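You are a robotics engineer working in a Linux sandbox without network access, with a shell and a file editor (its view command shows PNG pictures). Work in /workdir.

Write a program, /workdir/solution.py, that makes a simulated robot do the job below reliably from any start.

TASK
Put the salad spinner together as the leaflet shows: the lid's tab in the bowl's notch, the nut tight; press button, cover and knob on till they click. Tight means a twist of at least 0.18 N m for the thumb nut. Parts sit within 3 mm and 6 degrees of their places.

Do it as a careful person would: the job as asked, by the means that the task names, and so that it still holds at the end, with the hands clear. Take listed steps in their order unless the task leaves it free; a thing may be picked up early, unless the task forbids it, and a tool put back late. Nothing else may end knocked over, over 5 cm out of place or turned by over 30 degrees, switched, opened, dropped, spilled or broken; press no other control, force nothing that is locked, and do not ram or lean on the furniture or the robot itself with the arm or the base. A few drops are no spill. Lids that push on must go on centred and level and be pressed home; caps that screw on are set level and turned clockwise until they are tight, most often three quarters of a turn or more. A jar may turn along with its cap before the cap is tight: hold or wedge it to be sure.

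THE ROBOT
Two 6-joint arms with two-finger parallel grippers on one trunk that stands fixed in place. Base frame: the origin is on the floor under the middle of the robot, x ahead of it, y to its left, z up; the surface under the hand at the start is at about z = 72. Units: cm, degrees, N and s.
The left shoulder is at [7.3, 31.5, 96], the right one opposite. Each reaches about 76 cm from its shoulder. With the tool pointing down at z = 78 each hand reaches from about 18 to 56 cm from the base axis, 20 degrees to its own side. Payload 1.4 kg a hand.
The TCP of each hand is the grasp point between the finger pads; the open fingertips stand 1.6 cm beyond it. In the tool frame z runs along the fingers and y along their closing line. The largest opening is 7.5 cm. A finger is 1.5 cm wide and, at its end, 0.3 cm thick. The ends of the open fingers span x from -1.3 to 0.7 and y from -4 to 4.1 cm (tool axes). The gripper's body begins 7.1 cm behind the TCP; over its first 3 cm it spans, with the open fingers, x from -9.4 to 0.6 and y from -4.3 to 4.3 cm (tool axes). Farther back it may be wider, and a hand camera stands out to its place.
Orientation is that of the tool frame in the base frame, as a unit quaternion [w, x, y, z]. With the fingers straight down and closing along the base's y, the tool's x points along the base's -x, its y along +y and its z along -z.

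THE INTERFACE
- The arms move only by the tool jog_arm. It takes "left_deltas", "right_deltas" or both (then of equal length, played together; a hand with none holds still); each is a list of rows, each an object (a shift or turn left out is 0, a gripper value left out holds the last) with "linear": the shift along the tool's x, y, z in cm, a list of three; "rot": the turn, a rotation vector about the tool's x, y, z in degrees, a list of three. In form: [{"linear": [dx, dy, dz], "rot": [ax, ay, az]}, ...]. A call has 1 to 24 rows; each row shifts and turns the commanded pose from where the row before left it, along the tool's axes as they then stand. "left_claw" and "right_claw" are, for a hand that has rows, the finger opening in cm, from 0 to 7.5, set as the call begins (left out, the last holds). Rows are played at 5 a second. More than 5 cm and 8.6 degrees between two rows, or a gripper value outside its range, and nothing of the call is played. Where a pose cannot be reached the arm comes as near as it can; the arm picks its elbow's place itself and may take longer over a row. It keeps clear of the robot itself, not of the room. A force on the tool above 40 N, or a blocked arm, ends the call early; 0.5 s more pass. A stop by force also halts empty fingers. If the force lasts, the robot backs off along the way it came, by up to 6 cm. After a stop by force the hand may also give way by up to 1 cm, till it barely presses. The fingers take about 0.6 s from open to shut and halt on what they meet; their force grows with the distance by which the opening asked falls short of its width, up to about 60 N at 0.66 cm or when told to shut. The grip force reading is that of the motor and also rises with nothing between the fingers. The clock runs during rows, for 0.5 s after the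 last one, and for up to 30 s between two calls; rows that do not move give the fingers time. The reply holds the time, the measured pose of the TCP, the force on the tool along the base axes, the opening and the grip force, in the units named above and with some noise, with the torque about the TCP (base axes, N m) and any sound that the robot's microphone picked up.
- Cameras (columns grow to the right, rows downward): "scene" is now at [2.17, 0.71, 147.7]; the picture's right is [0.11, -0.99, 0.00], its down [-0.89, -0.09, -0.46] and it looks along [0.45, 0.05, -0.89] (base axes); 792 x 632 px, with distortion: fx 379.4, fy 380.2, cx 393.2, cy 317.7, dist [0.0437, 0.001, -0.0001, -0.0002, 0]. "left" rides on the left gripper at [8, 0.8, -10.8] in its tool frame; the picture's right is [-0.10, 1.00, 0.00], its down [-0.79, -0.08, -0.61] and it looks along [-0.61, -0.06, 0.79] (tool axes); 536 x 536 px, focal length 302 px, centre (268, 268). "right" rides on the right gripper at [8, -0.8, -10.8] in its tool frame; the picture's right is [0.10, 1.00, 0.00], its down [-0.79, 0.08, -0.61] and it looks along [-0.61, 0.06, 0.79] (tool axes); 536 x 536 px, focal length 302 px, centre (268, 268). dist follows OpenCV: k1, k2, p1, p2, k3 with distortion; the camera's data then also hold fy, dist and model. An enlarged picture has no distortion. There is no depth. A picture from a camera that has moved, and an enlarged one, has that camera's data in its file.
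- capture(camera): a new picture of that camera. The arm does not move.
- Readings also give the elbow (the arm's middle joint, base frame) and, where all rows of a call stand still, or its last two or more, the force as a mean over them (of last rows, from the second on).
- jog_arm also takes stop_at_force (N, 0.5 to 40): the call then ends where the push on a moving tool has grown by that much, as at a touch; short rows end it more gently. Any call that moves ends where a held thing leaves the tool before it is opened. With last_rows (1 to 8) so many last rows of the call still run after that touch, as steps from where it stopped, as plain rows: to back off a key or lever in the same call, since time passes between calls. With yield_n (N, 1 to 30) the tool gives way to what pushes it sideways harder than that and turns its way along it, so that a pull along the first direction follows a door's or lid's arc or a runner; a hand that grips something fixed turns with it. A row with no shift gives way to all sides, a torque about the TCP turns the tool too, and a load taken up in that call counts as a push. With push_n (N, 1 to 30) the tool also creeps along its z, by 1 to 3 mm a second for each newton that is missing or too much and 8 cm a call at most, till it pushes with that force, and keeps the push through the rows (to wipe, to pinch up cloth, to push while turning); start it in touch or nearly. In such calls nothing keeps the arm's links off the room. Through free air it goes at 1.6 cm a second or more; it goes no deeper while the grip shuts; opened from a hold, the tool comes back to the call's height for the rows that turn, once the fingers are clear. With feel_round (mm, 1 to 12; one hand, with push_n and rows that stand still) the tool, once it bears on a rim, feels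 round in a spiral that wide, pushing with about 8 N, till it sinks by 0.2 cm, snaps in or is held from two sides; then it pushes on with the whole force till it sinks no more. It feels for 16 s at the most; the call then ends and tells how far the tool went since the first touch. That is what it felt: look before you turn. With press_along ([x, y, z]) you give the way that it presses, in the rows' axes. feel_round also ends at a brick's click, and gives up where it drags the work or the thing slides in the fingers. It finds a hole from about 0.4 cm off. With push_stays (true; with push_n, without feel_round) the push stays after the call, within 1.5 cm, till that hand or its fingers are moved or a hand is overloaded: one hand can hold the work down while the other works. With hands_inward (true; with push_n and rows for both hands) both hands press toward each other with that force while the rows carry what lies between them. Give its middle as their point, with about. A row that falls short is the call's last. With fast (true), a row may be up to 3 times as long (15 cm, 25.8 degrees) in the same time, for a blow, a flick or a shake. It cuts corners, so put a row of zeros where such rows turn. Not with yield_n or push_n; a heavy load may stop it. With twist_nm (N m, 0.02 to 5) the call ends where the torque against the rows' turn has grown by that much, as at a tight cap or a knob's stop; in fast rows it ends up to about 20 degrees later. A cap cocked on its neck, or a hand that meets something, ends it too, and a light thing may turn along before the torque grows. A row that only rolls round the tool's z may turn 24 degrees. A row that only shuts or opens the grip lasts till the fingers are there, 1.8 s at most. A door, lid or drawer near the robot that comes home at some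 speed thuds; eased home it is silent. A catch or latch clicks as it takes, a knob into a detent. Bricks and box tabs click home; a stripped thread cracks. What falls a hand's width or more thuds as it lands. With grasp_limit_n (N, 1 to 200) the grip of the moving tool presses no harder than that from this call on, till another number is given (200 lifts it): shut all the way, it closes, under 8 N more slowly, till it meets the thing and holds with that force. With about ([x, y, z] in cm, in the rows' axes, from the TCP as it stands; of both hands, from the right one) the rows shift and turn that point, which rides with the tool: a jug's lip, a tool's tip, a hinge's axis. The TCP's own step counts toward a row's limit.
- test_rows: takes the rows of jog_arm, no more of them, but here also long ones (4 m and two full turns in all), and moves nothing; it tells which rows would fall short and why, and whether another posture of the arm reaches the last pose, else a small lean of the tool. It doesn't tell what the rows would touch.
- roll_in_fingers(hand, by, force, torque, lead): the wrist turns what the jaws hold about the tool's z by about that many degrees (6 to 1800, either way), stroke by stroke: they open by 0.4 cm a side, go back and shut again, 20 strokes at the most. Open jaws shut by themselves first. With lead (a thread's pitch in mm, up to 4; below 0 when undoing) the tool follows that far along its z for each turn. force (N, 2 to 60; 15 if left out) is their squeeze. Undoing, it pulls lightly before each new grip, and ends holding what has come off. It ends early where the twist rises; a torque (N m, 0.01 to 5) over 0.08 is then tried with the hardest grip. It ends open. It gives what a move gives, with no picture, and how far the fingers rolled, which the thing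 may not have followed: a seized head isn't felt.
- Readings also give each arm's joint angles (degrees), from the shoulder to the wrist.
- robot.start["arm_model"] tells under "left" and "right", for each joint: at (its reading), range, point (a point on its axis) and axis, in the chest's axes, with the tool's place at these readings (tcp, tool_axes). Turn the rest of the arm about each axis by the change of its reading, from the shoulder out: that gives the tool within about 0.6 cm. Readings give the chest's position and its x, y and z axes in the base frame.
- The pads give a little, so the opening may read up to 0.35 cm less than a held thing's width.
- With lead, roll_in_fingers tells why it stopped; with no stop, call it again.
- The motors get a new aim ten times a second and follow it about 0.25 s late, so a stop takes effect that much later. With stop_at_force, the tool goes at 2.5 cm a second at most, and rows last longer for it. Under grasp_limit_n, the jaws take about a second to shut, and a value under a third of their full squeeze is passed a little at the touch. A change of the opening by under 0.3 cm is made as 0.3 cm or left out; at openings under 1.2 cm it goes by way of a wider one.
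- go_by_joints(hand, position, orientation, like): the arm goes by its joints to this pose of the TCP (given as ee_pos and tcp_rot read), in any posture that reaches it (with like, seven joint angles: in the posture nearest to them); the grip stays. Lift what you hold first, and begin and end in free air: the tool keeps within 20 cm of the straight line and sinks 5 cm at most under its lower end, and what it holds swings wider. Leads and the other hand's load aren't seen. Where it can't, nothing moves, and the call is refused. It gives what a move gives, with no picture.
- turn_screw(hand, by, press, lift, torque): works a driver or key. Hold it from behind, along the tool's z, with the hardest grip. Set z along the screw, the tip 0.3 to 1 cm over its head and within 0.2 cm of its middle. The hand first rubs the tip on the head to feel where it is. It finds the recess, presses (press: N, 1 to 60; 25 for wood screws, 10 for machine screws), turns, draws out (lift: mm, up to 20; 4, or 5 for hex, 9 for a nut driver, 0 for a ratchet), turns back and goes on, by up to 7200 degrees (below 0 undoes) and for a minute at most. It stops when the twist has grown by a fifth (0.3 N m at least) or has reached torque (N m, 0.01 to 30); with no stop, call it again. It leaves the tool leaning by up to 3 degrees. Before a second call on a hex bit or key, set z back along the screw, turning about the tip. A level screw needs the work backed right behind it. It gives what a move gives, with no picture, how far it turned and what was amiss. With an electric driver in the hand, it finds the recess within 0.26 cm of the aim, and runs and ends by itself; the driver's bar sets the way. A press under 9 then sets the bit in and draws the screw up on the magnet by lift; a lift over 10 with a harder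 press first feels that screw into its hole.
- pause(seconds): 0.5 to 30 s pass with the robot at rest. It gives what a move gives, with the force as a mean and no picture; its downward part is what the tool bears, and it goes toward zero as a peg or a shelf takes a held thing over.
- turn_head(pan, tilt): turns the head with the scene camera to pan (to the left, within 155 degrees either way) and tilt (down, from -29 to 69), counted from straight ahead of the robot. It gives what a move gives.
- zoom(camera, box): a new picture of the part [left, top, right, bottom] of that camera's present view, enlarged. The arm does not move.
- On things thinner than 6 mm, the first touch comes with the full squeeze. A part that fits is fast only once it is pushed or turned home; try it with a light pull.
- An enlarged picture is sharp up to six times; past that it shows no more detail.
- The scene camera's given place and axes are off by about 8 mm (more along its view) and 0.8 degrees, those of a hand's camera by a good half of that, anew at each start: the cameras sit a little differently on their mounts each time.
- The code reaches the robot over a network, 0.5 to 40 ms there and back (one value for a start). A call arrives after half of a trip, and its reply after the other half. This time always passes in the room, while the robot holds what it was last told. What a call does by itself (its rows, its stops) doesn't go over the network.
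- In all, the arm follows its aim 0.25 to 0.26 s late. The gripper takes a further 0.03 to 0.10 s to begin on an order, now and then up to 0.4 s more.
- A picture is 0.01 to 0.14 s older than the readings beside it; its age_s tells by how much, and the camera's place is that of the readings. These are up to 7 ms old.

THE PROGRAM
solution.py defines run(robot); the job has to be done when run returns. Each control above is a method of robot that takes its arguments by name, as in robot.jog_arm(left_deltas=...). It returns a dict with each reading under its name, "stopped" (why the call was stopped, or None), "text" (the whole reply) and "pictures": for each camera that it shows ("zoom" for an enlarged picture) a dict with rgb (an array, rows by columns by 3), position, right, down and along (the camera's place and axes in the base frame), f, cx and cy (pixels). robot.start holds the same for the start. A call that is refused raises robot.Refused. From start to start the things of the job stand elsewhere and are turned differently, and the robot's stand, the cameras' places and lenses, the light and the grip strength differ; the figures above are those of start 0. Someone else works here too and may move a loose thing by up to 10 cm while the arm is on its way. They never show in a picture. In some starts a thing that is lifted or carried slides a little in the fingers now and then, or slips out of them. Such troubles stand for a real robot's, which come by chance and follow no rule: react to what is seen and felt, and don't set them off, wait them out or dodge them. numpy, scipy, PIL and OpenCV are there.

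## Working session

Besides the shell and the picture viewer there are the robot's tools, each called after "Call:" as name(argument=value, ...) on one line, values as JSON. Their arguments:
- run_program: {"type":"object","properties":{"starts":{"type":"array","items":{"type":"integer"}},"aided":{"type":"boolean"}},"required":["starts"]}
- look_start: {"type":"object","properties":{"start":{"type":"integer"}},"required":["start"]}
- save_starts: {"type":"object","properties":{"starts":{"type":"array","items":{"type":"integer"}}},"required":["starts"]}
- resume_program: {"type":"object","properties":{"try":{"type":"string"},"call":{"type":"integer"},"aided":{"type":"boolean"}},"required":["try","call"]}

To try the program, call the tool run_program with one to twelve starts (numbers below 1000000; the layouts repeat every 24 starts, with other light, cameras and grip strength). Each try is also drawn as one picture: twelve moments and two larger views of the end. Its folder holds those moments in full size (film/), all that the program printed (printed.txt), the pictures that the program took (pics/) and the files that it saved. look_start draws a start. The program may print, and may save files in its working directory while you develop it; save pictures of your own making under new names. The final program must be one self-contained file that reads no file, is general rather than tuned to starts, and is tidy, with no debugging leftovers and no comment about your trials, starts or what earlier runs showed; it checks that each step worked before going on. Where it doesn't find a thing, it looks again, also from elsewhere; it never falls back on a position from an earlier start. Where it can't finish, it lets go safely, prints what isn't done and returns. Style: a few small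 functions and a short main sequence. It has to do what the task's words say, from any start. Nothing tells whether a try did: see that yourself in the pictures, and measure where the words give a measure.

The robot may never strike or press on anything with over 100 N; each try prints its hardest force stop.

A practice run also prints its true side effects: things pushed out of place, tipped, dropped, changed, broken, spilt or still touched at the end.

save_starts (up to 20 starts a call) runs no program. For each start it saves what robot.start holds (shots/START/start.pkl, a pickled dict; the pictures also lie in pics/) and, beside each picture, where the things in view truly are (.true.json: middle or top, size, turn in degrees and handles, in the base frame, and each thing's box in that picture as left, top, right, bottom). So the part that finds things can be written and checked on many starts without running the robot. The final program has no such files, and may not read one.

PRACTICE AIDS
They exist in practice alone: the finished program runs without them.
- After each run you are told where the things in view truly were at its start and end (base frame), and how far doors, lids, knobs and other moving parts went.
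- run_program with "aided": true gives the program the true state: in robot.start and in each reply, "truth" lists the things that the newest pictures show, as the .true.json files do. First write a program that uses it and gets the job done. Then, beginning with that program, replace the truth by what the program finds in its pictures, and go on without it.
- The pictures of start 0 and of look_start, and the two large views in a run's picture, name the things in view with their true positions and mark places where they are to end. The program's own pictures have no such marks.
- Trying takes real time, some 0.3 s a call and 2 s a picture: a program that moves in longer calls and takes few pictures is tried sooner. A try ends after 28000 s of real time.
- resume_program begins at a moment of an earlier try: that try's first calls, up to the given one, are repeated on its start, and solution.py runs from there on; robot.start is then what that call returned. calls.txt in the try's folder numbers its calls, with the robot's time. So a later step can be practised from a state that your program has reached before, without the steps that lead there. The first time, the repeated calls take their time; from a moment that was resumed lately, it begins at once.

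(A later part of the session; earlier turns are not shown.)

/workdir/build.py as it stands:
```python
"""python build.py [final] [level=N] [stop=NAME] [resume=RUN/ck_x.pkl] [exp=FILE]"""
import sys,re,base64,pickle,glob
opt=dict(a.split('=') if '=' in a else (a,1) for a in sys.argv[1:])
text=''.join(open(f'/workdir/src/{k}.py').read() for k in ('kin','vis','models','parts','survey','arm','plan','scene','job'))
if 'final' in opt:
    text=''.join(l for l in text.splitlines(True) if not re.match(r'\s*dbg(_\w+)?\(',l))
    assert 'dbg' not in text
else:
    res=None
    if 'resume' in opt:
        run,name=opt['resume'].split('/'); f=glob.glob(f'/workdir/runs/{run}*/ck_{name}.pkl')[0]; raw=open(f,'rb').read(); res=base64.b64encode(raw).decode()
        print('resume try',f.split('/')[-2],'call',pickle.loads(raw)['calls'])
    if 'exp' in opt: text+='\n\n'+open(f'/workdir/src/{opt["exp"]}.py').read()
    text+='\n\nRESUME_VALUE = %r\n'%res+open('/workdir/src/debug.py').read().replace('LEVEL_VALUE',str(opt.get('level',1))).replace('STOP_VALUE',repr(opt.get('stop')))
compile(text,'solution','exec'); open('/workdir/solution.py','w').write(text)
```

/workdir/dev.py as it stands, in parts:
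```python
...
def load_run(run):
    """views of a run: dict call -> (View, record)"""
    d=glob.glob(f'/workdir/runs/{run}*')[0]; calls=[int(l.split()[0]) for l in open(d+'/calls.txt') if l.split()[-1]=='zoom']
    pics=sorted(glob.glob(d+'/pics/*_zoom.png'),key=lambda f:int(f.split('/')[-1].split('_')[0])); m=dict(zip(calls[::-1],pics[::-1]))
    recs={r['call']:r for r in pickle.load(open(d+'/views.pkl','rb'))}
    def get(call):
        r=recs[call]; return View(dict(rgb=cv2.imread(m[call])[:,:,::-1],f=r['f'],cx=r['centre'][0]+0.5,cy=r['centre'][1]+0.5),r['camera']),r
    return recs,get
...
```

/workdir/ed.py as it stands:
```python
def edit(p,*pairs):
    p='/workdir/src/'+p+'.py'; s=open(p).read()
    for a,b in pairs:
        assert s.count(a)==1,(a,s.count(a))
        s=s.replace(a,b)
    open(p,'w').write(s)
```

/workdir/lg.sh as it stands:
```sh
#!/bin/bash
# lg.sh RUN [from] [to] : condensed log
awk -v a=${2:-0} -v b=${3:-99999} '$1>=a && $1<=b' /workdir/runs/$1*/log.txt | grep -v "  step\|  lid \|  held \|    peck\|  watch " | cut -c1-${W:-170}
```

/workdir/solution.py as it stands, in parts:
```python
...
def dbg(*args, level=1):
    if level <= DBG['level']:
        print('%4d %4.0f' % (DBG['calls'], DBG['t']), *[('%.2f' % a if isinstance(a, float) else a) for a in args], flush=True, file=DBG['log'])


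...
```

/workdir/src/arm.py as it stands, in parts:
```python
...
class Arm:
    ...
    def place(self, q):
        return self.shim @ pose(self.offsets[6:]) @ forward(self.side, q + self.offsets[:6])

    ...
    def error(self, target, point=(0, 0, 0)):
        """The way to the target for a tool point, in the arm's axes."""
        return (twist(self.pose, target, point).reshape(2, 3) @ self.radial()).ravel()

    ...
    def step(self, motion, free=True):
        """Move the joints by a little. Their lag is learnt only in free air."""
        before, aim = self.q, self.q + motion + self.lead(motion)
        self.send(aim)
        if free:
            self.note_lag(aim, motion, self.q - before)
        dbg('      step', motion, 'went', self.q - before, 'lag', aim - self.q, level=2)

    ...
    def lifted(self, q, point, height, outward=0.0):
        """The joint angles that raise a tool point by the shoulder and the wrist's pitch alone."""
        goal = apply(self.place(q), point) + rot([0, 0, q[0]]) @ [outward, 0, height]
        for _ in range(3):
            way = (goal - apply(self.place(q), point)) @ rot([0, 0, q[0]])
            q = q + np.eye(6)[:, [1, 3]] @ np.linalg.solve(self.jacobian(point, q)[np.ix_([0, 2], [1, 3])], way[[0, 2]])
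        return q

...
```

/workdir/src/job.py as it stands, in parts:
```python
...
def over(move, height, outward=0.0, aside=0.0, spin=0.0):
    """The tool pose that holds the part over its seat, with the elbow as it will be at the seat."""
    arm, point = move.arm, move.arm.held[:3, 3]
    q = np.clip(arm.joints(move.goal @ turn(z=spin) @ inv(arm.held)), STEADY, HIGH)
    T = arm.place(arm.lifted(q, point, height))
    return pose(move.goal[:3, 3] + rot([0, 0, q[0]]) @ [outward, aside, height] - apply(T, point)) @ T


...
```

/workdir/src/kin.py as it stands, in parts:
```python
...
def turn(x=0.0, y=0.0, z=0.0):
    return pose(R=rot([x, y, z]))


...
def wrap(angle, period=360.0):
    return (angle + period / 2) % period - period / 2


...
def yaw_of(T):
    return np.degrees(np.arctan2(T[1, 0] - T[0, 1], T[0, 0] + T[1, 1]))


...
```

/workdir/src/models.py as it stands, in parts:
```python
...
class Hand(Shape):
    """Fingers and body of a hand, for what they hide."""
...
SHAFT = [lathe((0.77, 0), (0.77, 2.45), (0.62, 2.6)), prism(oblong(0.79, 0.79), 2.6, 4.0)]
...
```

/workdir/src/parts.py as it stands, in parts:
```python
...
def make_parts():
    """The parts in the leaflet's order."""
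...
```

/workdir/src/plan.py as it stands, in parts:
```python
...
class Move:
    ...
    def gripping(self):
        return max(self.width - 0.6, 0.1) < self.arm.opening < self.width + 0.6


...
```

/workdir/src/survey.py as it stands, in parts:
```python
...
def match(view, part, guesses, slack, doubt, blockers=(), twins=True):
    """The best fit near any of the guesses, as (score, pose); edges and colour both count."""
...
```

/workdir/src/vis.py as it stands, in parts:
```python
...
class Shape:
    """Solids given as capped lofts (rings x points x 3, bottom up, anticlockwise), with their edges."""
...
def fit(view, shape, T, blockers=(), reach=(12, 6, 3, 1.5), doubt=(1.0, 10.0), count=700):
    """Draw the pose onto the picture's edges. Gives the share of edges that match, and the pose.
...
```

```bash
cd /workdir && cat src/vis.py | sed -n 95,227p; cat > an62.py <<'E'
from dev import *
import sys
parts=make_parts(); part=parts['drive plate']
tip=Shape(*SHAFT)
for run in sys.argv[1:]:
    recs,get=load_run(run); line=run[:3]+run[9:]
    for call,r in sorted(recs.items()):
        lab=r['name']
        if 'drive plate' not in lab or lab.startswith('watch'): continue
        view,_=get(call); T=r['items'][0][1]
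        if float(lab.split(':')[1])<0.6: continue
        a=min(r['arms'],key=lambda a:np.linalg.norm(a[0][:3,3]-view.eye))
        hand=[(Hand(a[1],0.08),a[0])] if lab.startswith('sight') else []
        s=np.array([fit(view,part.shape,T@turn(z=k),hand,(6,3,1.8),(0.3,8),1500)[0] for k in (0,45)])
        t=np.array([fit(view,tip,T@turn(z=k),hand,(3,1.8),(0.05,1),400)[0] for k in (0,45)])
        line+=' | %s y%.0f %+.3f %+.2f'%(lab[:3],wrap(yaw_of(T),90),s[0]-s[1],t[0]-t[1])
    print(line,flush=True)
E
(python an62.py 058_start100 058_start101 058_start105 058_start107 058_start108 058_start109 > /tmp/a1.txt & python an62.py 058_start112 058_start115 058_start116 058_start121 058_start43 058_start68 > /tmp/a2.txt; wait); cat /tmp/a1.txt /tmp/a2.txt; for r in runs/05[248]_start*; do echo -n "$(grep -c 'PECK small gear' $r/log.txt) "; done
```

```text
    axes = np.array([picture['right'], picture['down'], picture['along']], float).T
    return pose(picture['position'], Rotation.from_matrix(axes).as_matrix())


def cross2(a, b):
    return a[..., 0] * b[..., 1] - a[..., 1] * b[..., 0]


def hidden(view, points, triangles):
    """Which points lie behind any of the triangles."""
    uv, depth = view.project(points)
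    corners, depths = view.project(triangles)
    area = cross2(corners[:, 1] - corners[:, 0], corners[:, 2] - corners[:, 0])
    corners, depths, area = corners[area < -1e-6], depths[area < -1e-6], area[area < -1e-6]
    low, high = corners.min(1), corners.max(1)
    u, v = uv[:, :1], uv[:, 1:]
    i, j = np.nonzero((u >= low[:, 0]) & (u <= high[:, 0]) & (v >= low[:, 1]) & (v <= high[:, 1]))
    d = corners[j] - uv[i, None]
    share = cross2(d[:, [1, 2, 0]], d[:, [2, 0, 1]]) / area[j, None]
    covered = (share >= 0).all(1) & ((share / depths[j]).sum(1) * (depth[i] - 0.02) > 1)
    return np.bincount(i[covered], minlength=len(points)) > 0


def outline(view, shape, T, blockers=(), count=700):
    """Points of the shape's creases and contours that the view shows, and their directions."""
    eye = apply(inv(T), view.eye)
    facing = (shape.normals * (eye - shape.ends[:, :1])).sum(2) > 0
    edges = np.nonzero((facing[:, 0] != facing[:, 1]) | (shape.sharp & facing.any(1)))[0]
    uv = view.project(apply(T, shape.ends[edges]))[0]
    near = ((uv.max(1) > 0) & (uv.min(1) < view.size)).all(1)
    length = np.minimum(np.linalg.norm(uv[:, 1] - uv[:, 0], axis=1), 400) * near + 1e-9
    total = np.cumsum(length)
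    steps = np.arange(0.5, count) * total[-1] / count
    k = np.searchsorted(total, steps)
    edges, share = edges[k], (total[k] - steps) / length[k]
    along = shape.ends[edges, 1] - shape.ends[edges, 0]
    points = shape.ends[edges, 0] + along * share[:, None]
    lifted = apply(T, points + 0.012 * unit(shape.normals[edges].sum(1)))
    uv = view.project(lifted)[0]
    seen = ((uv > 3) & (uv < view.size - 4)).all(1)
    for body, place in [*blockers, (shape, T)]:
        seen[seen] = ~hidden(view, lifted[seen], apply(place, body.triangles))
    return points[seen], unit(along[seen])


def edge_offsets(view, points, along, reach):
    """For each point: the edge's normal in the picture, the way to the likeliest edge, its clarity."""
    uv = view.project(points)[0]
    tangent = unit(view.project(points + 0.01 * along)[0] - uv)
    normal = tangent[:, ::-1] * [1, -1]
    step = max(0.7, reach / 10)
    way = np.arange(-int(2.5 * reach / step) - 3, int(2.5 * reach / step) + 4) * step
    line = uv[:, None] + way[:, None] * normal[:, None]
    sides = [view.sample(line + k * (1.5 + step) * tangent[:, None]) for k in (-1, 0, 1)]
    colour = sum(sides) / 3
    rise = np.linalg.norm(colour[:, 2:] - colour[:, :-2], axis=2) / (2 * step) ** 0.6
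    slant = np.linalg.norm(sides[2] - sides[0], axis=2)[:, 2:-2] / (2 * step) ** 0.6
    before, peak, after = rise[:, :-2], rise[:, 1:-1], rise[:, 2:]
    contrast = np.maximum(peak - 0.4 * slant, 0) / (1.2 + 0.012 * colour[:, 2:-2].mean(2))
    clarity = contrast ** 2 / (contrast ** 2 + 1) * ((peak > before) & (peak >= after))
    way = way[2:-2] + 0.5 * step * (after - before) / np.maximum(2 * peak - before - after, 1e-6)
    best = np.argmax(clarity * np.exp(-0.5 * (way / reach) ** 2), axis=1)
    rows = np.arange(len(uv))
    return normal, np.where(clarity[rows, best] > 0, way[rows, best], 0), clarity[rows, best]


def pixel_slopes(view, points, normal, pivot):
    """How far the points move along their normals for a shift, and a turn about the pivot."""
    p = (points - view.eye) @ view.camera[:3, :3]
    g = np.c_[normal, -(normal * p[:, :2]).sum(1) / p[:, 2]] * (view.f / p[:, 2:]) @ view.camera[:3, :3].T
    return np.c_[g, np.cross(points - pivot, g) * np.radians(1)]


def fit(view, shape, T, blockers=(), reach=(12, 6, 3, 1.5), doubt=(1.0, 10.0), count=700):
    """Draw the pose onto the picture's edges. Gives the share of edges that match, and the pose.

    The doubt (cm and degrees, or one for each base axis) tells how far the first pose may be off."""
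    stiffness = np.repeat(1 / np.square(doubt), 6 // len(doubt))
    gone, score = np.zeros(6), 0.0
    for span in reach:
        local, along = outline(view, shape, T, blockers, count)
        if len(local) < 12:
            return 0.0, T
        for _ in range(3):
            points, pivot = apply(T, local), apply(T, shape.middle)
            normal, way, clarity = edge_offsets(view, points, along @ T[:3, :3].T, span)
            slopes, step = pixel_slopes(view, points, normal, pivot), np.zeros(6)
            for scale in (span, 0.6 * span, 0.35 * span):
                weight = clarity / (1 + ((way - slopes @ step) / scale) ** 2) ** 2 / (2 * span) ** 2
                step = np.linalg.solve(slopes.T @ (slopes * weight[:, None]) + np.diag(stiffness),
                                       slopes.T @ (weight * way) - stiffness * gone)
            T, gone = nudged(T, step, pivot), gone + step
        score = np.mean(clarity * np.exp(-0.5 * ((way - slopes @ step) / (0.6 * span)) ** 2))
    return float(score), T


def edge_maps(view, shrink, liking=None):
    """Clarity of edges in a shrunken picture, one spread map for each of eight directions."""
    small = cv2.resize(view.smooth, None, fx=1 / shrink, fy=1 / shrink, interpolation=cv2.INTER_AREA)
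    gx, gy = cv2.Sobel(small, -1, 1, 0) / 4, cv2.Sobel(small, -1, 0, 1) / 4
    xx, yy, xy = (gx * gx).sum(2), (gy * gy).sum(2), (gx * gy).sum(2)
    clarity = (xx + yy) / (xx + yy + (3 + 0.08 * small.mean(2)) ** 2)
    if liking is not None:
        clarity *= 0.5 + 0.5 * cv2.dilate(cv2.resize(liking.astype(np.float32), small.shape[1::-1]), np.ones((3, 3)))
    angle = np.arctan2(2 * xy, xx - yy)
    maps = [clarity * np.maximum(np.cos(angle - k * np.pi / 4), 0) ** 2 for k in range(8)]
    return np.array([cv2.GaussianBlur(cv2.dilate(m.astype(np.float32), np.ones((3, 3))), (0, 0), 1.0) for m in maps])


def search(view, shape, guesses, slack, liking=None, blockers=(), keep=5, doubt=(1.5, 15.0)):
    """Slide each guess up to slack (cm) across the picture, and fit the best. Gives (score, pose), best first."""
    depth = view.project(apply(guesses[0], shape.middle))[1]
    shrink = max(1.5, shape.radius * view.f / depth / 30)
    span = int(slack * view.f / depth / shrink) + 1
    maps = np.pad(edge_maps(view, shrink, liking), ((0, 0), (span, span + 2), (span, span + 2)))
    windows = np.lib.stride_tricks.sliding_window_view(maps, (2 * span + 1, 2 * span + 1), axis=(1, 2))
    found = []
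    for T in guesses:
        local, along = outline(view, shape, T, blockers, 160)
        if len(local) < 10:
            continue
        points = apply(T, local)
        uv = view.project(points)[0]
        way = view.project(points + 0.01 * along @ T[:3, :3].T)[0] - uv
        direction = np.round(np.arctan2(way[:, 0], -way[:, 1]) * 8 / np.pi).astype(int) % 8
        u, v = (uv / shrink).astype(int).T
        scores = windows[direction, v, u].mean(0)
        down, right = np.array(np.unravel_index(scores.argmax(), scores.shape)) - span
        found.append((scores.max(), pose(view.camera[:3, :2] @ [right, down] * shrink * depth / view.f) @ T))
    found.sort(key=first, reverse=True)
    reach = np.geomspace(2.5 * shrink, 1.8, 4)
    fits = [fit(view, shape, T, blockers, reach, doubt, 350) for T in [T for _, T in found[:keep]] + guesses[:1]]
    return sorted(fits, key=first, reverse=True)
058100 | fin y43 +0.021 +0.20 | ref y43 +0.012 +0.19 | sig y42 +0.009 +0.08 | sig y42 +0.007 +0.10 | sig y42 +0.011 +0.10 | ins y0 +0.012 +0.23 | tra y0 +0.008 +0.23 | tra y0 +0.012 +0.24
058101 | fin y14 +0.017 +0.18 | ref y14 +0.016 +0.18 | sig y15 +0.012 +0.16 | sig y15 +0.004 +0.09 | sig y15 +0.005 +0.05 | ins y-28 +0.009 +0.15 | tra y-28 +0.010 +0.16
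058105 | fin y-18 +0.012 +0.22 | ref y-18 +0.011 +0.23 | sig y-17 +0.011 +0.12 | sig y-17 +0.008 +0.07 | sig y-17 +0.011 +0.12 | ins y31 +0.011 +0.18 | tra y31 +0.012 +0.20
058107 | fin y19 +0.016 +0.18 | ref y19 +0.012 +0.21 | sig y18 +0.014 +0.14 | sig y17 +0.000 +0.08 | sig y-28 +0.000 -0.04 | ref y-26 -0.015 -0.20 | sig y18 +0.014 +0.17 | ref y19 +0.012 +0.21 | sig y17 +0.010 +0.17 | sig y18 +0.004 +0.06 | sig y17 -0.000 +0.03 | ins y1 +0.015 +0.21 | tra y1 +0.013 +0.22
058108 | fin y-13 +0.015 +0.17 | ref y-13 +0.018 +0.19 | sig y-13 +0.013 +0.11 | sig y-13 +0.003 +0.04 | sig y-13 +0.009 +0.07 | ins y31 +0.016 +0.15 | tra y31 +0.015 +0.15
058109 | fin y40 +0.011 +0.15 | ref y40 +0.013 +0.17 | sig y40 +0.018 +0.15 | sig y40 +0.012 +0.13 | sig y40 +0.012 +0.13 | ins y0 +0.013 +0.28 | tra y0 +0.013 +0.28
058112 | fin y-6 +0.018 +0.27 | ref y-6 +0.014 +0.25 | sig y-3 +0.015 +0.12 | sig y-3 +0.012 +0.18 | sig y-3 +0.021 +0.25 | ins y30 +0.009 +0.17 | tra y30 +0.011 +0.17
058115 | fin y-0 +0.023 +0.27 | ref y-0 +0.019 +0.25 | sig y0 +0.017 +0.19 | sig y0 +0.008 +0.10 | sig y0 +0.010 +0.07 | ins y-30 +0.006 +0.16 | tra y-29 +0.008 +0.17
058116 | fin y-31 +0.010 +0.18 | ref y-31 +0.014 +0.18 | sig y-32 +0.011 +0.11 | sig y-33 +0.009 +0.11 | sig y-33 +0.014 +0.15 | ins y1 +0.013 +0.19 | tra y1 +0.013 +0.21
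058121 | fin y12 +0.020 +0.22 | ref y12 +0.018 +0.21 | sig y12 +0.011 +0.15 | sig y12 +0.007 +0.08 | sig y12 +0.005 +0.05 | ins y-28 +0.009 +0.18 | tra y-28 +0.009 +0.18
05843 | fin y-0 +0.013 +0.19 | ref y-0 +0.011 +0.18 | sig y0 +0.011 +0.12 | sig y0 +0.003 +0.07 | sig y0 +0.007 +0.08 | ins y-29 +0.012 +0.17 | tra y-29 +0.012 +0.17
05868 | fin y-32 +0.010 +0.18 | ref y-32 +0.012 +0.19 | sig y-32 +0.016 +0.13 | sig y-32 +0.010 +0.12 | sig y-32 +0.009 +0.11 | ins y1 +0.012 +0.18 | tra y1 +0.012 +0.17
1 0 1 1 1 1 1 2 1 0 2 1 1 1 0 1 1 1 1 1 1 1 0 1 1 2 1 1 1 1 1 1 1 1 1 1 
```

```bash
cd /workdir && python - <<'E'
from ed import edit
edit('job',('''    """Refine the pose of a loose part with the hand camera."""''','''    """Refine the pose of a loose part with the hand camera. Its twins are told apart only from afar."""'''),
("score, T = match(view, part, [part.pose], slack, (slack / 2, 8), blockers)\n    dbg('  sight'","score, T = match(view, part, [part.pose], slack, (slack / 2, 8), blockers, slack > 1)\n    dbg('  sight'"))
E
grep -H MISHAP runs/05[48]_start*/log.txt | grep -v "lid is out of sight\|clearing the left arm stopped in row 24" | sed 's/runs\///; s/\/log.txt: */ /' | cut -c1-120; grep -H "INSPECT bush" runs/05[48]_start*/log.txt | sed 's/runs\///; s/\/log.txt: */ /' | cut -c1-130
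```

```text
054_start41 677  666   MISHAP cover it does not sit right
054_start43 347  388   MISHAP bush it has slipped
054_start43 351  394   MISHAP clearing the right arm stopped in row 7 (right hand): the held thing left the tool; the co
054_start43 417  460   MISHAP bush it does not sit right
054_start43 546  628   MISHAP bush it does not sit right
054_start43 631  730   MISHAP bush it does not sit right
054_start43 698  810   MISHAP bush it does not sit right
054_start58 421  470   MISHAP button it is not where it was
054_start62 75   87   MISHAP basket it is not where it was
054_start62 254  276   MISHAP bush it is not where it was
054_start63 1188 1513   MISHAP knob the right arm stopped (right hand): the held thing left the tool; the commanded pose
054_start79 280  280   MISHAP bush it does not sit right
058_start100 198  226   MISHAP lid it has slipped
058_start101 724  731   MISHAP crank the right arm stopped in row 15 (right hand): the held thing left the tool; the com
058_start101 1204 1469   MISHAP knob the left arm stopped in row 7 (left hand): the held thing left the tool; the comman
058_start101 1235 1511   MISHAP knob the fingers missed it
058_start105 239  265   MISHAP bush it is not where it was
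058_start107 134  159   MISHAP drive plate it lies otherwise than it seemed
058_start107 143  178   MISHAP drive plate it lies otherwise than it seemed
058_start108 342  409   MISHAP small gear the fingers missed it
058_start108 370  449   MISHAP small gear the fingers missed it
058_start108 734  898   MISHAP crank the left arm cannot reach there
058_start108 1175 1599   MISHAP knob the left arm stopped (left hand): the held thing left the tool; the commanded pose 
058_start115 649  724   MISHAP crank it is not where it was
058_start116 346  370   MISHAP bush it does not sit right
058_start116 413  449   MISHAP bush it does not sit right
058_start116 659  727   MISHAP button the left arm stopped (left hand): the arm was blocked (hand on something outside);
058_start116 723  799   MISHAP button the left arm stopped (left hand): the arm was blocked (hand on something outside);
058_start116 844  951   MISHAP cover it lies otherwise than it seemed
058_start116 855  974   MISHAP cover it lies otherwise than it seemed
058_start43 720  825   MISHAP nut the right arm stopped in row 14 (right hand): the held thing left the tool; the comman
054_start26 358  363   INSPECT bush 0.84 (54.39 3.19 81.68 t0.1 y-28.5) [0.05 0.   0.17] yaw -0.43
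054_start41 317  308   INSPECT bush 0.85 (55.07 -1.53 81.72 t0.2 y-29.3) [0.03 0.   0.11] yaw 0.18
054_start43 417  460   INSPECT bush 0.83 (55.02 -8.09 82.23 t2.8 y12.6) [0.08 0.52 2.85] yaw 0.40
054_start43 441  500   INSPECT bush 0.84 (55.07 -8.09 82.21 t2.8 y12.9) [0.13 0.5  2.85] yaw -0.29
054_start43 546  628   INSPECT bush 0.79 (55.35 -8.25 82.19 t4.7 y-61.7) [0.44 0.48 4.84] yaw 0.05
054_start43 567  663   INSPECT bush 0.83 (55.17 -8.23 82.25 t4.5 y-57.6) [0.27 0.54 4.55] yaw 0.17
054_start43 631  730   INSPECT bush 0.80 (55.40 -8.42 82.26 t11.7 y-62.1) [ 0.58  0.55 11.83] yaw -0.36
054_start43 642  752   INSPECT bush 0.79 (55.02 -7.93 82.27 t11.3 y-59.0) [ 0.5   0.56 11.42] yaw 0.39
054_start43 698  810   INSPECT bush 0.31 (54.97 -7.96 81.83 t3.0 y-58.9) [0.47 0.11 3.03] yaw -0.49
054_start47 306  323   INSPECT bush 0.86 (53.52 2.83 81.77 t0.2 y16.5) [0.02 0.01 0.14] yaw 0.35
054_start48 282  294   INSPECT bush 0.79 (54.79 8.33 81.68 t0.4 y-13.5) [0.03 0.02 0.26] yaw -0.45
054_start54 271  282   INSPECT bush 0.90 (54.25 -2.48 81.70 t0.0 y-14.6) [0.04 0.   0.02] yaw -0.11
054_start56 281  290   INSPECT bush 0.84 (54.96 -12.88 81.68 t0.3 y-59.2) [0.07 0.01 0.27] yaw 0.19
054_start58 315  339   INSPECT bush 0.73 (53.87 -2.56 81.67 t0.2 y-60.3) [0.06 0.01 0.3 ] yaw -0.09
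054_start62 307  330   INSPECT bush 0.87 (53.96 -12.05 81.71 t0.2 y-75.3) [0.08 0.   0.24] yaw -0.18
054_start63 322  346   INSPECT bush 0.84 (54.79 -12.31 81.69 t0.2 y-59.7) [0.02 0.   0.2 ] yaw 0.29
054_start79 280  280   INSPECT bush 0.79 (54.85 -11.92 82.12 t12.1 y-28.9) [ 0.22  0.41 12.2 ] yaw -0.23
054_start79 289  297   INSPECT bush 0.85 (54.81 -12.13 82.08 t12.5 y-28.3) [ 0.27  0.37 12.62] yaw 0.32
054_start79 343  352   INSPECT bush 0.77 (54.66 -12.29 81.71 t0.3 y-103.4) [0.07 0.   0.16] yaw 0.21
058_start100 329  366   INSPECT bush 0.83 (55.67 -6.93 81.68 t0.2 y0.1) [0.05 0.01 0.16] yaw 0.20
058_start101 449  424   INSPECT bush 0.86 (55.50 3.29 81.72 t0.0 y-29.4) [0.07 0.   0.04] yaw 0.50
058_start105 298  322   INSPECT bush 0.89 (53.11 7.99 81.72 t0.1 y-59.3) [0.03 0.01 0.06] yaw 0.12
058_start107 299  357   INSPECT bush 0.87 (55.66 -2.10 81.72 t0.2 y-19.0) [0.05 0.   0.05] yaw 0.47
058_start108 280  314   INSPECT bush 0.88 (56.01 7.75 81.67 t0.1 y-44.7) [0.03 0.   0.09] yaw 0.04
058_start109 275  302   INSPECT bush 0.79 (54.85 -1.99 81.71 t0.3 y-15.4) [0.02 0.01 0.19] yaw -0.10
058_start112 269  299   INSPECT bush 0.81 (54.43 2.66 81.71 t0.3 y-45.2) [0.06 0.   0.12] yaw -0.30
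058_start115 336  382   INSPECT bush 0.90 (55.13 -6.22 81.74 t0.2 y-42.0) [0.01 0.   0.1 ] yaw -0.22
058_start116 346  370   INSPECT bush 0.81 (61.04 -5.68 82.07 t11.7 y-33.8) [ 0.26  0.39 11.65] yaw 0.40
058_start116 356  389   INSPECT bush 0.81 (61.02 -5.65 82.05 t11.7 y-45.6) [ 0.28  0.36 11.73] yaw 0.34
058_start116 413  449   INSPECT bush 0.30 (60.81 -5.86 82.02 t1.3 y-101.0) [0.13 0.34 1.29] yaw -0.07
058_start116 423  468   INSPECT bush 0.81 (60.95 -5.62 82.05 t14.6 y-97.7) [ 0.33  0.36 14.62] yaw -0.21
058_start116 491  535   INSPECT bush 0.79 (60.97 -5.88 81.65 t0.2 y-159.7) [0.12 0.04 0.16] yaw -0.23
058_start121 281  314   INSPECT bush 0.87 (54.14 3.45 81.67 t0.1 y-27.4) [0.03 0.   0.17] yaw 0.05
058_start43 336  395   INSPECT bush 0.87 (54.95 -7.50 81.70 t0.3 y-26.3) [0.08 0.   0.24] yaw 0.44
058_start68 311  338   INSPECT bush 0.76 (59.95 -6.62 81.67 t0.1 y-41.3) [0.16 0.07 0.05] yaw 0.16
```

```bash
cd /workdir && W=200 ./lg.sh 058_start116 300 490 | grep -v "sight\|track" | head -70
```

```text
 305  336   at grip [ 0.    0.16  0.02  0.09 -0.26  0.37]
 307  340   gripped 3.08 want 3.20 [ 0.02  0.34 -0.11  0.58 -0.34  0.4 ]
 310  341 == checkpoint held bush real 539 cpu 79
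 318  351   align [ 0.08  0.01  0.4  -0.84 -0.52 -0.5 ]
 320  352   align [ 0.1  -0.05  0.15 -0.99 -0.26 -0.54]
 325  355   PECK bush 3.05 to [-0.16 -0.11  1.85 -0.96 -0.37 -0.47]
 327  356   align [ 0.   -0.06 -0.37 -0.75  0.44 -0.58]
 329  358   align [ 0.04  0.09 -0.02 -0.23 -0.09 -1.02]
 336  363   PECK bush 1.65 to [ 0.2   0.1   0.63 -0.02 -0.83 -1.55]
 341  366   down [ 0.45  0.06  0.63 -0.12 -1.35 -1.55]
 341  366 == checkpoint down bush real 580 cpu 84
 346  370   INSPECT bush 0.81 (61.04 -5.68 82.07 t11.7 y-33.8) [ 0.26  0.39 11.65] yaw 0.40
 346  370   MISHAP bush it does not sit right
 351  380   refind bush 0.83 (61.06 -5.68 82.00 t11.8 y-34.8)
 351  380   swivel False 2.04 1.58 (60.94 -5.92 82.28 t0.0 y-104.4)
 356  389   INSPECT bush 0.81 (61.02 -5.65 82.05 t11.7 y-45.6) [ 0.28  0.36 11.73] yaw 0.34
 359  399   plan bush right home cost 2.12 q [ 16.71  52.92 -23.39 -67.3   31.68  31.22] [ 26.55  54.15 -29.04 -60.69 -12.89 -18.49] grip [ 0.17 -0.64  2.24]
 375  420   at grip [-0.24  0.01 -0.29  0.32 -0.22 -0.6 ]
 377  423   gripped 3.00 want 3.20 [-0.25  0.02 -0.33  0.25 -0.18 -0.61]
 381  425 == checkpoint held bush real 645 cpu 95
 387  431   align [ 0.01  0.05  0.81  0.14 -0.59 -0.74]
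 389  433   align [ 0.02  0.14  0.07  0.17  0.17 -0.38]
 392  435   PECK bush 3.05 to [-0.19  0.13  2.05  0.07 -0.2  -0.37]
 394  436   align [ 0.01 -0.03 -0.27 -0.06  0.76 -0.18]
 396  438   align [ 0.2  -0.16 -0.17 -0.27  0.3  -0.38]
 398  438   align [ 0.07 -0.01  0.23  0.57  0.34 -1.54]
 403  442   PECK bush 1.65 to [-0.09  0.07  1.07  0.9   0.1  -2.  ]
 408  445   down [ 0.46  0.15  0.61  1.03 -1.24 -1.94]
 408  445 == checkpoint down bush real 676 cpu 100
 413  449   INSPECT bush 0.30 (60.81 -5.86 82.02 t1.3 y-101.0) [0.13 0.34 1.29] yaw -0.07
 413  449   MISHAP bush it does not sit right
 418  459   refind bush 0.81 (60.93 -5.65 82.07 t14.9 y-98.5)
 418  459   swivel False 2.37 1.55 (60.87 -5.94 82.28 t0.0 y-104.4)
 423  468   INSPECT bush 0.81 (60.95 -5.62 82.05 t14.6 y-97.7) [ 0.33  0.36 14.62] yaw -0.21
 426  479   plan bush right home cost 2.73 q [ 15.04  56.12 -28.75 -61.76  39.1   39.25] [ 26.38  53.7  -28.16 -61.41 -12.01 -17.11] grip [ 0.64 -0.17  2.24]
 443  500   at grip [-0.07  0.01 -0.15  0.49 -0.61 -0.95]
 445  503   gripped 3.00 want 3.20 [-0.22 -0.01 -0.31  0.37 -0.48 -0.76]
 449  505 == checkpoint held bush real 748 cpu 113
 455  512   align [-0.23  0.28  0.61  0.46 -0.43 -0.54]
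 457  514   align [ 0.19  0.27  0.09  0.3  -0.57 -1.05]
 459  515   align [ 0.12 -0.09 -0.33 -0.47  0.   -1.52]
 461  516   align [-0.12 -0.08 -0.42 -0.04  0.52 -2.42]
 463  517   align [-0.17  0.08  0.24  0.38 -0.21 -1.42]
 465  518   align [-0.15  0.22  0.42  0.07 -0.33 -0.33]
 467  520   align [ 0.07  0.05  0.13 -0.56 -0.32 -0.61]
 471  522   PECK bush 3.05 to [-0.08 -0.11  2.24 -0.65 -0.8  -0.61]
 473  523   align [-0.14 -0.02 -0.   -0.37  0.33 -0.19]
 475  524   align [-0.    0.07  0.04 -0.2   0.01 -0.38]
 481  528   PECK bush 1.65 to [-0.18  0.1   0.64 -0.08  0.1  -0.39]
 486  531   down [-0.01  0.08  0.49 -0.04 -0.37 -0.41]
 486  531 == checkpoint down bush real 789 cpu 119
```

```bash
cd /workdir && for r in runs/05[248]_start*; do echo -n "${r#runs/} "; grep -B14 "checkpoint down bush" $r/log.txt | grep "PECK bush 1.65\|down \[" | sed 's/^ *[0-9]* *[0-9]* *//; s/PECK bush 1.65 to/P/' | awk '{printf "%s | ", $0}' | sed 's/\(\[ *[-0-9.]* *[-0-9.]* *[-0-9.]*\)[^]]*\]/\1]/g'; echo; done
```

```text
052_start24 P [-0.17  0.05  0.77] | down [-0.07  0.05  0.34] | 
052_start26 
052_start27 P [ 0.41  0.02  0.84] | down [ 0.42  0.02  0.62] | 
052_start41 P [-0.08  0.01  0.95] | down [-0.09  0.    0.48] | 
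052_start42 P [-0.23 -0.03  0.86] | down [-0.08 -0.01  0.33] | 
052_start43 P [-0.21 -0.01  1.04] | down [-0.    0.07  0.53] | 
052_start44 P [-0.1   0.01  1.15] | P [-0.14 -0.08  0.82] | down [ 0.47 -0.05  0.62] | 
052_start45 P [-0.13  0.    1.1] | down [-0.09  0.01  0.35] | 
052_start46 P [-0.07 -0.01  0.91] | down [ 0.04  0.01  0.25] | 
052_start47 
052_start54 P [-0.24  0.08  0.67] | down [-0.14  0.07  0.2] | 
052_start60 P [-0.22  0.06  0.68] | down [-0.19  0.06  0.21] | 
054_start26 P [-0.02 -0.04  1.04] | down [ 0.43 -0.04  0.64] | 
054_start41 P [-0.19 -0.03  0.93] | down [ 0.1  -0.04  0.64] | 
054_start43 P [ 0.03 -0.16  0.85] | down [ 0.1  -0.16  0.57] | P [-0.03 -0.12  0.91] | down [ 0.04 -0.18  0.64] | P [ 0.1   0.03  0.77] | down [ 0.42 -0.04  0.62] | P [ 0.26  0.05  0.94] | down [ 0.42  0.06  0.62] | 
054_start47 P [-0.32  0.    1.01] | down [-0.07  0.03  0.2] | 
054_start48 P [ 0.09  0.01  0.88] | down [ 0.34 -0.01  0.63] | 
054_start54 P [-0.12  0.01  0.79] | down [ 0.01  0.01  0.62] | 
054_start56 P [-0.3   0.08  0.93] | down [-0.18  0.1   0.45] | 
054_start58 P [-0.11 -0.01  0.95] | down [ 0.08  0.02  0.6] | 
054_start62 P [-0.01 -0.03  0.76] | down [ 0.48 -0.    0.59] | 
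054_start63 P [-0.1   0.02  0.89] | down [-0.03  0.04  0.55] | 
054_start68 
054_start79 P [ 0.01  0.13  1.06] | down [ 0.4   0.23  0.62] | P [ 0.06  0.04  1.09] | down [ 0.03  0.05  0.46] | 
058_start100 P [-0.27 -0.    0.78] | down [-0.05  0.    0.26] | 
058_start101 P [-0.28  0.02  0.62] | down [-0.17  0.02  0.57] | 
058_start105 P [-0.44 -0.04  0.82] | down [-0.08  0.02  0.3] | 
058_start107 P [-0.05 -0.01  0.59] | down [ 0.06  0.02  0.27] | 
058_start108 P [ 0.01  0.02  0.89] | down [ 0.35  0.02  0.67] | 
058_start109 P [-0.16  0.05  0.67] | down [-0.03  0.03  0.56] | 
058_start112 P [-0.03 -0.02  0.9] | down [-0.1   0.02  0.22] | 
058_start115 P [-0.08 -0.    0.91] | down [ 0.42 -0.01  0.62] | 
058_start116 P [ 0.2   0.1   0.63] | down [ 0.45  0.06  0.63] | P [-0.09  0.07  1.07] | down [ 0.46  0.15  0.61] | P [-0.18  0.1   0.64] | down [-0.01  0.08  0.49] | 
058_start121 P [ 0.05  0.    0.83] | down [ 0.42  0.01  0.62] | 
058_start43 P [-0.14  0.01  0.97] | down [-0.09  0.02  0.18] | 
058_start68 P [-0.13  0.1   0.56] | down [ 0.01  0.08  0.51] | 
```

```bash
cd /workdir && for p in "small gear" "large gear" "crank" "lid" "drive plate" "nut" "cover" "knob" "basket"; do echo "== $p"; for r in runs/058_start*; do grep -B1 "checkpoint down $p" $r/log.txt | grep "down \[" | sed 's/^ *[0-9]* *[0-9]* *//; s/down //' | awk '{printf "%s", $0}' | sed 's/\(\[ *[-0-9.]* *[-0-9.]* *[-0-9.]*\)[^]]*\]/\1]/g'; echo -n "$(grep -c "PECK $p" $r/log.txt) "; done; echo; done
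```

```text
== small gear
[-0.16 -0.04  0.02]1 [-0.    0.05  0.2]2 [ 0.13 -0.    0.06]1 [ 0.18  0.01  0.02]1 [-0.08 -0.02 -0.02]1 [ 0.14 -0.05  0.]1 [ 0.01  0.01 -0.02]1 [-0.07  0.01 -0.03]1 [ 0.21 -0.04  0.15]1 [-0.01  0.01 -0.02]1 [-0.04 -0.03  0.02]1 [ 0.02  0.01 -0.03]1 
== large gear
[-0.03 -0.07  0.08]2 [-0.01 -0.    0.06]2 [ 0.01 -0.01  0.04]2 [-0.04 -0.03  0.03]2 [ 0.05 -0.01  0.01]2 [-0.07  0.03  0.02]2 [-0.01  0.    0.06]2 [-0.09 -0.09  0.05]3 [-0.01 -0.04  0.04]2 [-0.05  0.04  0.]2 [-0.03  0.03  0.02]3 [-0.   -0.03  0.05]2 
== crank
[ 0.14 -0.01  0.08]2 [ 0.13  0.    0.06]2 [ 0.13 -0.05  0.07]2 [ 0.11 -0.    0.09]2 [ 0.14 -0.07  0.05]2 [ 0.01  0.02  0.08]2 [ 0.07  0.06  0.08]2 [ 0.04  0.04  0.05]2 [ 0.1  -0.06  0.07]2 [ 0.18 -0.02  0.05]2 [ 0.14  0.04  0.07]2 [ 0.11 -0.05  0.07]2 
== lid
[ 0.04  0.02  0.04]2 [ 0.29 -0.06  0.05]8 [-0.03  0.14 -0.03]2 [ 0.08  0.    0.01]2 [-0.1   0.03  0.03]2 [ 0.08  0.07  0.08]2 [-0.16 -0.02  0.06]2 [ 0.1   0.    0.01]2 [ 0.18  0.02  0.09]2 [-0.06  0.01  0.]2 [ 0.   -0.02  0.03]2 [ 0.04  0.04 -0.1]2 
== drive plate
[-0.03  0.03  0.08]2 [-0.07 -0.02 -0.]4 [-0.06 -0.01  0.09]2 [-0.03 -0.03  0.05]2 [-0.02  0.04  0.05]2 [-0.1  -0.    0.06]2 [ 0.    0.03  0.09]2 [-0.15  0.01  0.11]2 [-0.14 -0.01 -0.09]2 [-0.09 -0.01  0.08]2 [ 0.   -0.05  0.06]2 [-0.1   0.03  0.15]2 
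== nut
[ 0.14  0.03 -0.07]1 [ 0.15  0.01 -0.05]1 [ 0.14  0.   -0.03]1 [ 0.15  0.04 -0.06]1 [ 0.16  0.01 -0.06]1 [ 0.15  0.02 -0.05]1 [ 0.17  0.01 -0.06]1 [ 0.13  0.01 -0.05]1 [ 0.1   0.01 -0.01]1 [ 0.13  0.02 -0.03]1 [ 0.14 -0.   -0.07]1 [ 0.18  0.   -0.06]1 
== cover
[ 0.06  0.02  0.2]7 [ 0.07 -0.02  0.15]4 [ 0.03 -0.02  0.14]4 [ 0.03  0.02  0.14]6 [-0.08 -0.05  0.13]4 [ 0.05  0.03  0.12]4 [ 0.02 -0.02  0.14]4 [ 0.05  0.01  0.14]4 [ 0.07  0.02  0.14]4 [ 0.09 -0.02  0.17]4 [-0.    0.   -0.01]5 [ 0.04  0.06  0.12]10 
== knob
[ 0.07  0.01  0.21]1 [-0.03  0.02  0.12]1 [ 0.03 -0.02  0.15]1 [0.09 0.03 0.12]1 [ 0.06 -0.04  0.38]1 [ 0.04 -0.01  0.14]1 [ 0.07  0.03  0.38]1 [ 0.09 -0.01  0.32]1 0 [ 0.02 -0.02  0.32]1 [ 0.05  0.01  0.26]1 0 
== basket
[ 0.13 -0.03  1.03]2 [-0.26  0.13  1.06]2 [ 0.63 -0.01  1.08]2 [-0.45  0.06  0.97]2 [-0.29 -0.09  0.85]2 [-0.41  0.07  0.93]2 [ 0.06  0.16  0.97]2 [-0.2   0.03  0.69]2 [ 0.13  0.03  0.99]3 [-0.06  0.1   1.03]2 [-0.25 -0.06  0.71]2 [-0.36 -0.05  1.03]2 
```

```bash
cd /workdir && cp -r src src_ctx12 && python - <<'E'
from ed import edit
edit('job',('''        excess = -arm.error(over(move, height), point)[2]
        if excess > 0.1 and move.gripping():
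            arm.step(arm.lifted(arm.q, point, -min(excess + 0.1, 1)) - arm.q, free=False)
''','''        outward, _, excess = -arm.error(over(move, height), point)[:3]
        if excess > 0.1 and move.gripping():
            # A part that is held up slides outward, and is drawn back once it is past its place.
            arm.step(arm.lifted(arm.q, point, -min(excess + 0.1, 1), -outward * (outward > 0.2)) - arm.q, free=False)
'''))
E
python build.py level=2 resume=058_start115/"held bush" stop="bush"; sed -n 60,124p src/debug.py
```

```text
def dbg_checkpoint(job, name, move=None):
    start = dict(DBG['robot'].start)
    start['pictures'] = {k: {**v, 'rgb': v['rgb'].shape} for k, v in start['pictures'].items()}
    start.pop('truth', None); start.pop('arm_model', None); start['text'] = ''
    simple = lambda o: {k: v for k, v in vars(o).items() if k not in ('robot', 'camera', 'reply', 'move', 'load') and isinstance(v, (np.ndarray, float, int, bool, str, type(None)))}
    state = dict(start=start, calls=DBG['calls'], head=(job.head.pose, job.head.camera.f, job.head.camera.centre, job.head.camera.size), arms=[simple(a) for a in job.arms],
                 parts={n: dict(pose=p.pose, placed=p.placed, fast=p.fast, tight=p.tight) for n, p in job.parts.items()}, name=name, facing=job.facing,
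                 move=move and (move.arm.load.name, move.arm.side, move.grip, move.width, move.goal, move.start, move.home))
    pickle.dump(state, open('ck_%s.pkl' % name.replace(' ', '_'), 'wb'))
    dbg('== checkpoint', name, 'real %.0f' % (time.time() - DBG['t0']), 'cpu %.0f' % time.process_time())
    if name.replace(' ', '_') == DBG['stop']:
        raise KeyboardInterrupt


def dbg_begin(job):
    DBG['job'] = job


def dbg_main(run_job):
    def run(robot):
        try:
            if RESUME_VALUE:
                state = pickle.loads(base64.b64decode(RESUME_VALUE))
                start = state['start']
                start['pictures'] = {k: {**v, 'rgb': np.zeros(v['rgb'], np.uint8)} for k, v in start['pictures'].items()}
                r = DBG['robot'] = DbgRobot(robot, start)
                DBG['calls'] = state['calls']
                job = Scene(r)
                job.head = Head.__new__(Head)
                job.head.camera = Camera(r, 'scene', start['pictures']['scene'])
                job.head.pose, job.head.camera.f, job.head.camera.centre, job.head.camera.size = state['head']
                for a, s in zip(job.arms, state['arms']):
                    vars(a).update(s)
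                for n, s in state['parts'].items():
                    vars(job.parts[n]).update(s)
                DBG['job'] = job
                job.bowl.placed = True
                job.facing = state.get('facing', -89.0)
                job.move = None
                if state.get('move'):
                    n, side, grip, width, goal, start, home = state['move']
                    arm = job.arms[side == 'right']
                    arm.load, job.move = job.parts[n], Move(0, arm, grip, width, start, goal, home)
                    arm.move = job.move
                    if 'experiment' not in globals():
                        put(job, arm.load, job.move) if home else lay(job, arm, goal)
                        job.park(arm)
                        dbg_checkpoint(job, n)
                (experiment if 'experiment' in globals() else assemble)(job)
            else:
                DBG['robot'] = DbgRobot(robot)
                run_job(DBG['robot'])
        except KeyboardInterrupt:
            print('stopped early')
        except Exception:
            print(traceback.format_exc()[-300:]); dbg(traceback.format_exc())
        finally:
            pickle.dump(DBG['views'], open('views.pkl', 'wb'))
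            pickle.dump(DBG['moves'], open('moves.pkl', 'wb'))
            print('real time %.0f s, cpu %.0f s, calls %d' % (time.time() - DBG['t0'], time.process_time(), DBG['calls']))
    return run


run = dbg_main(run)Traceback (most recent call last):
  File "/workdir/build.py", line 11, in <module>
    run,name=opt['resume'].split('/'); f=glob.glob(f'/workdir/runs/{run}*/ck_{name}.pkl')[0]; raw=open(f,'rb').read(); res=base64.b64encode(raw).decode()
                                         ~~~~~~~~~~~~~~~~~~~~~~~~~~~~~~~~~~~~~~~~~~~~~~~~^^^
IndexError: list index out of range
```

```bash
cd /workdir && python build.py level=2 && python -c "import solution"
```

```text
(no output)
```

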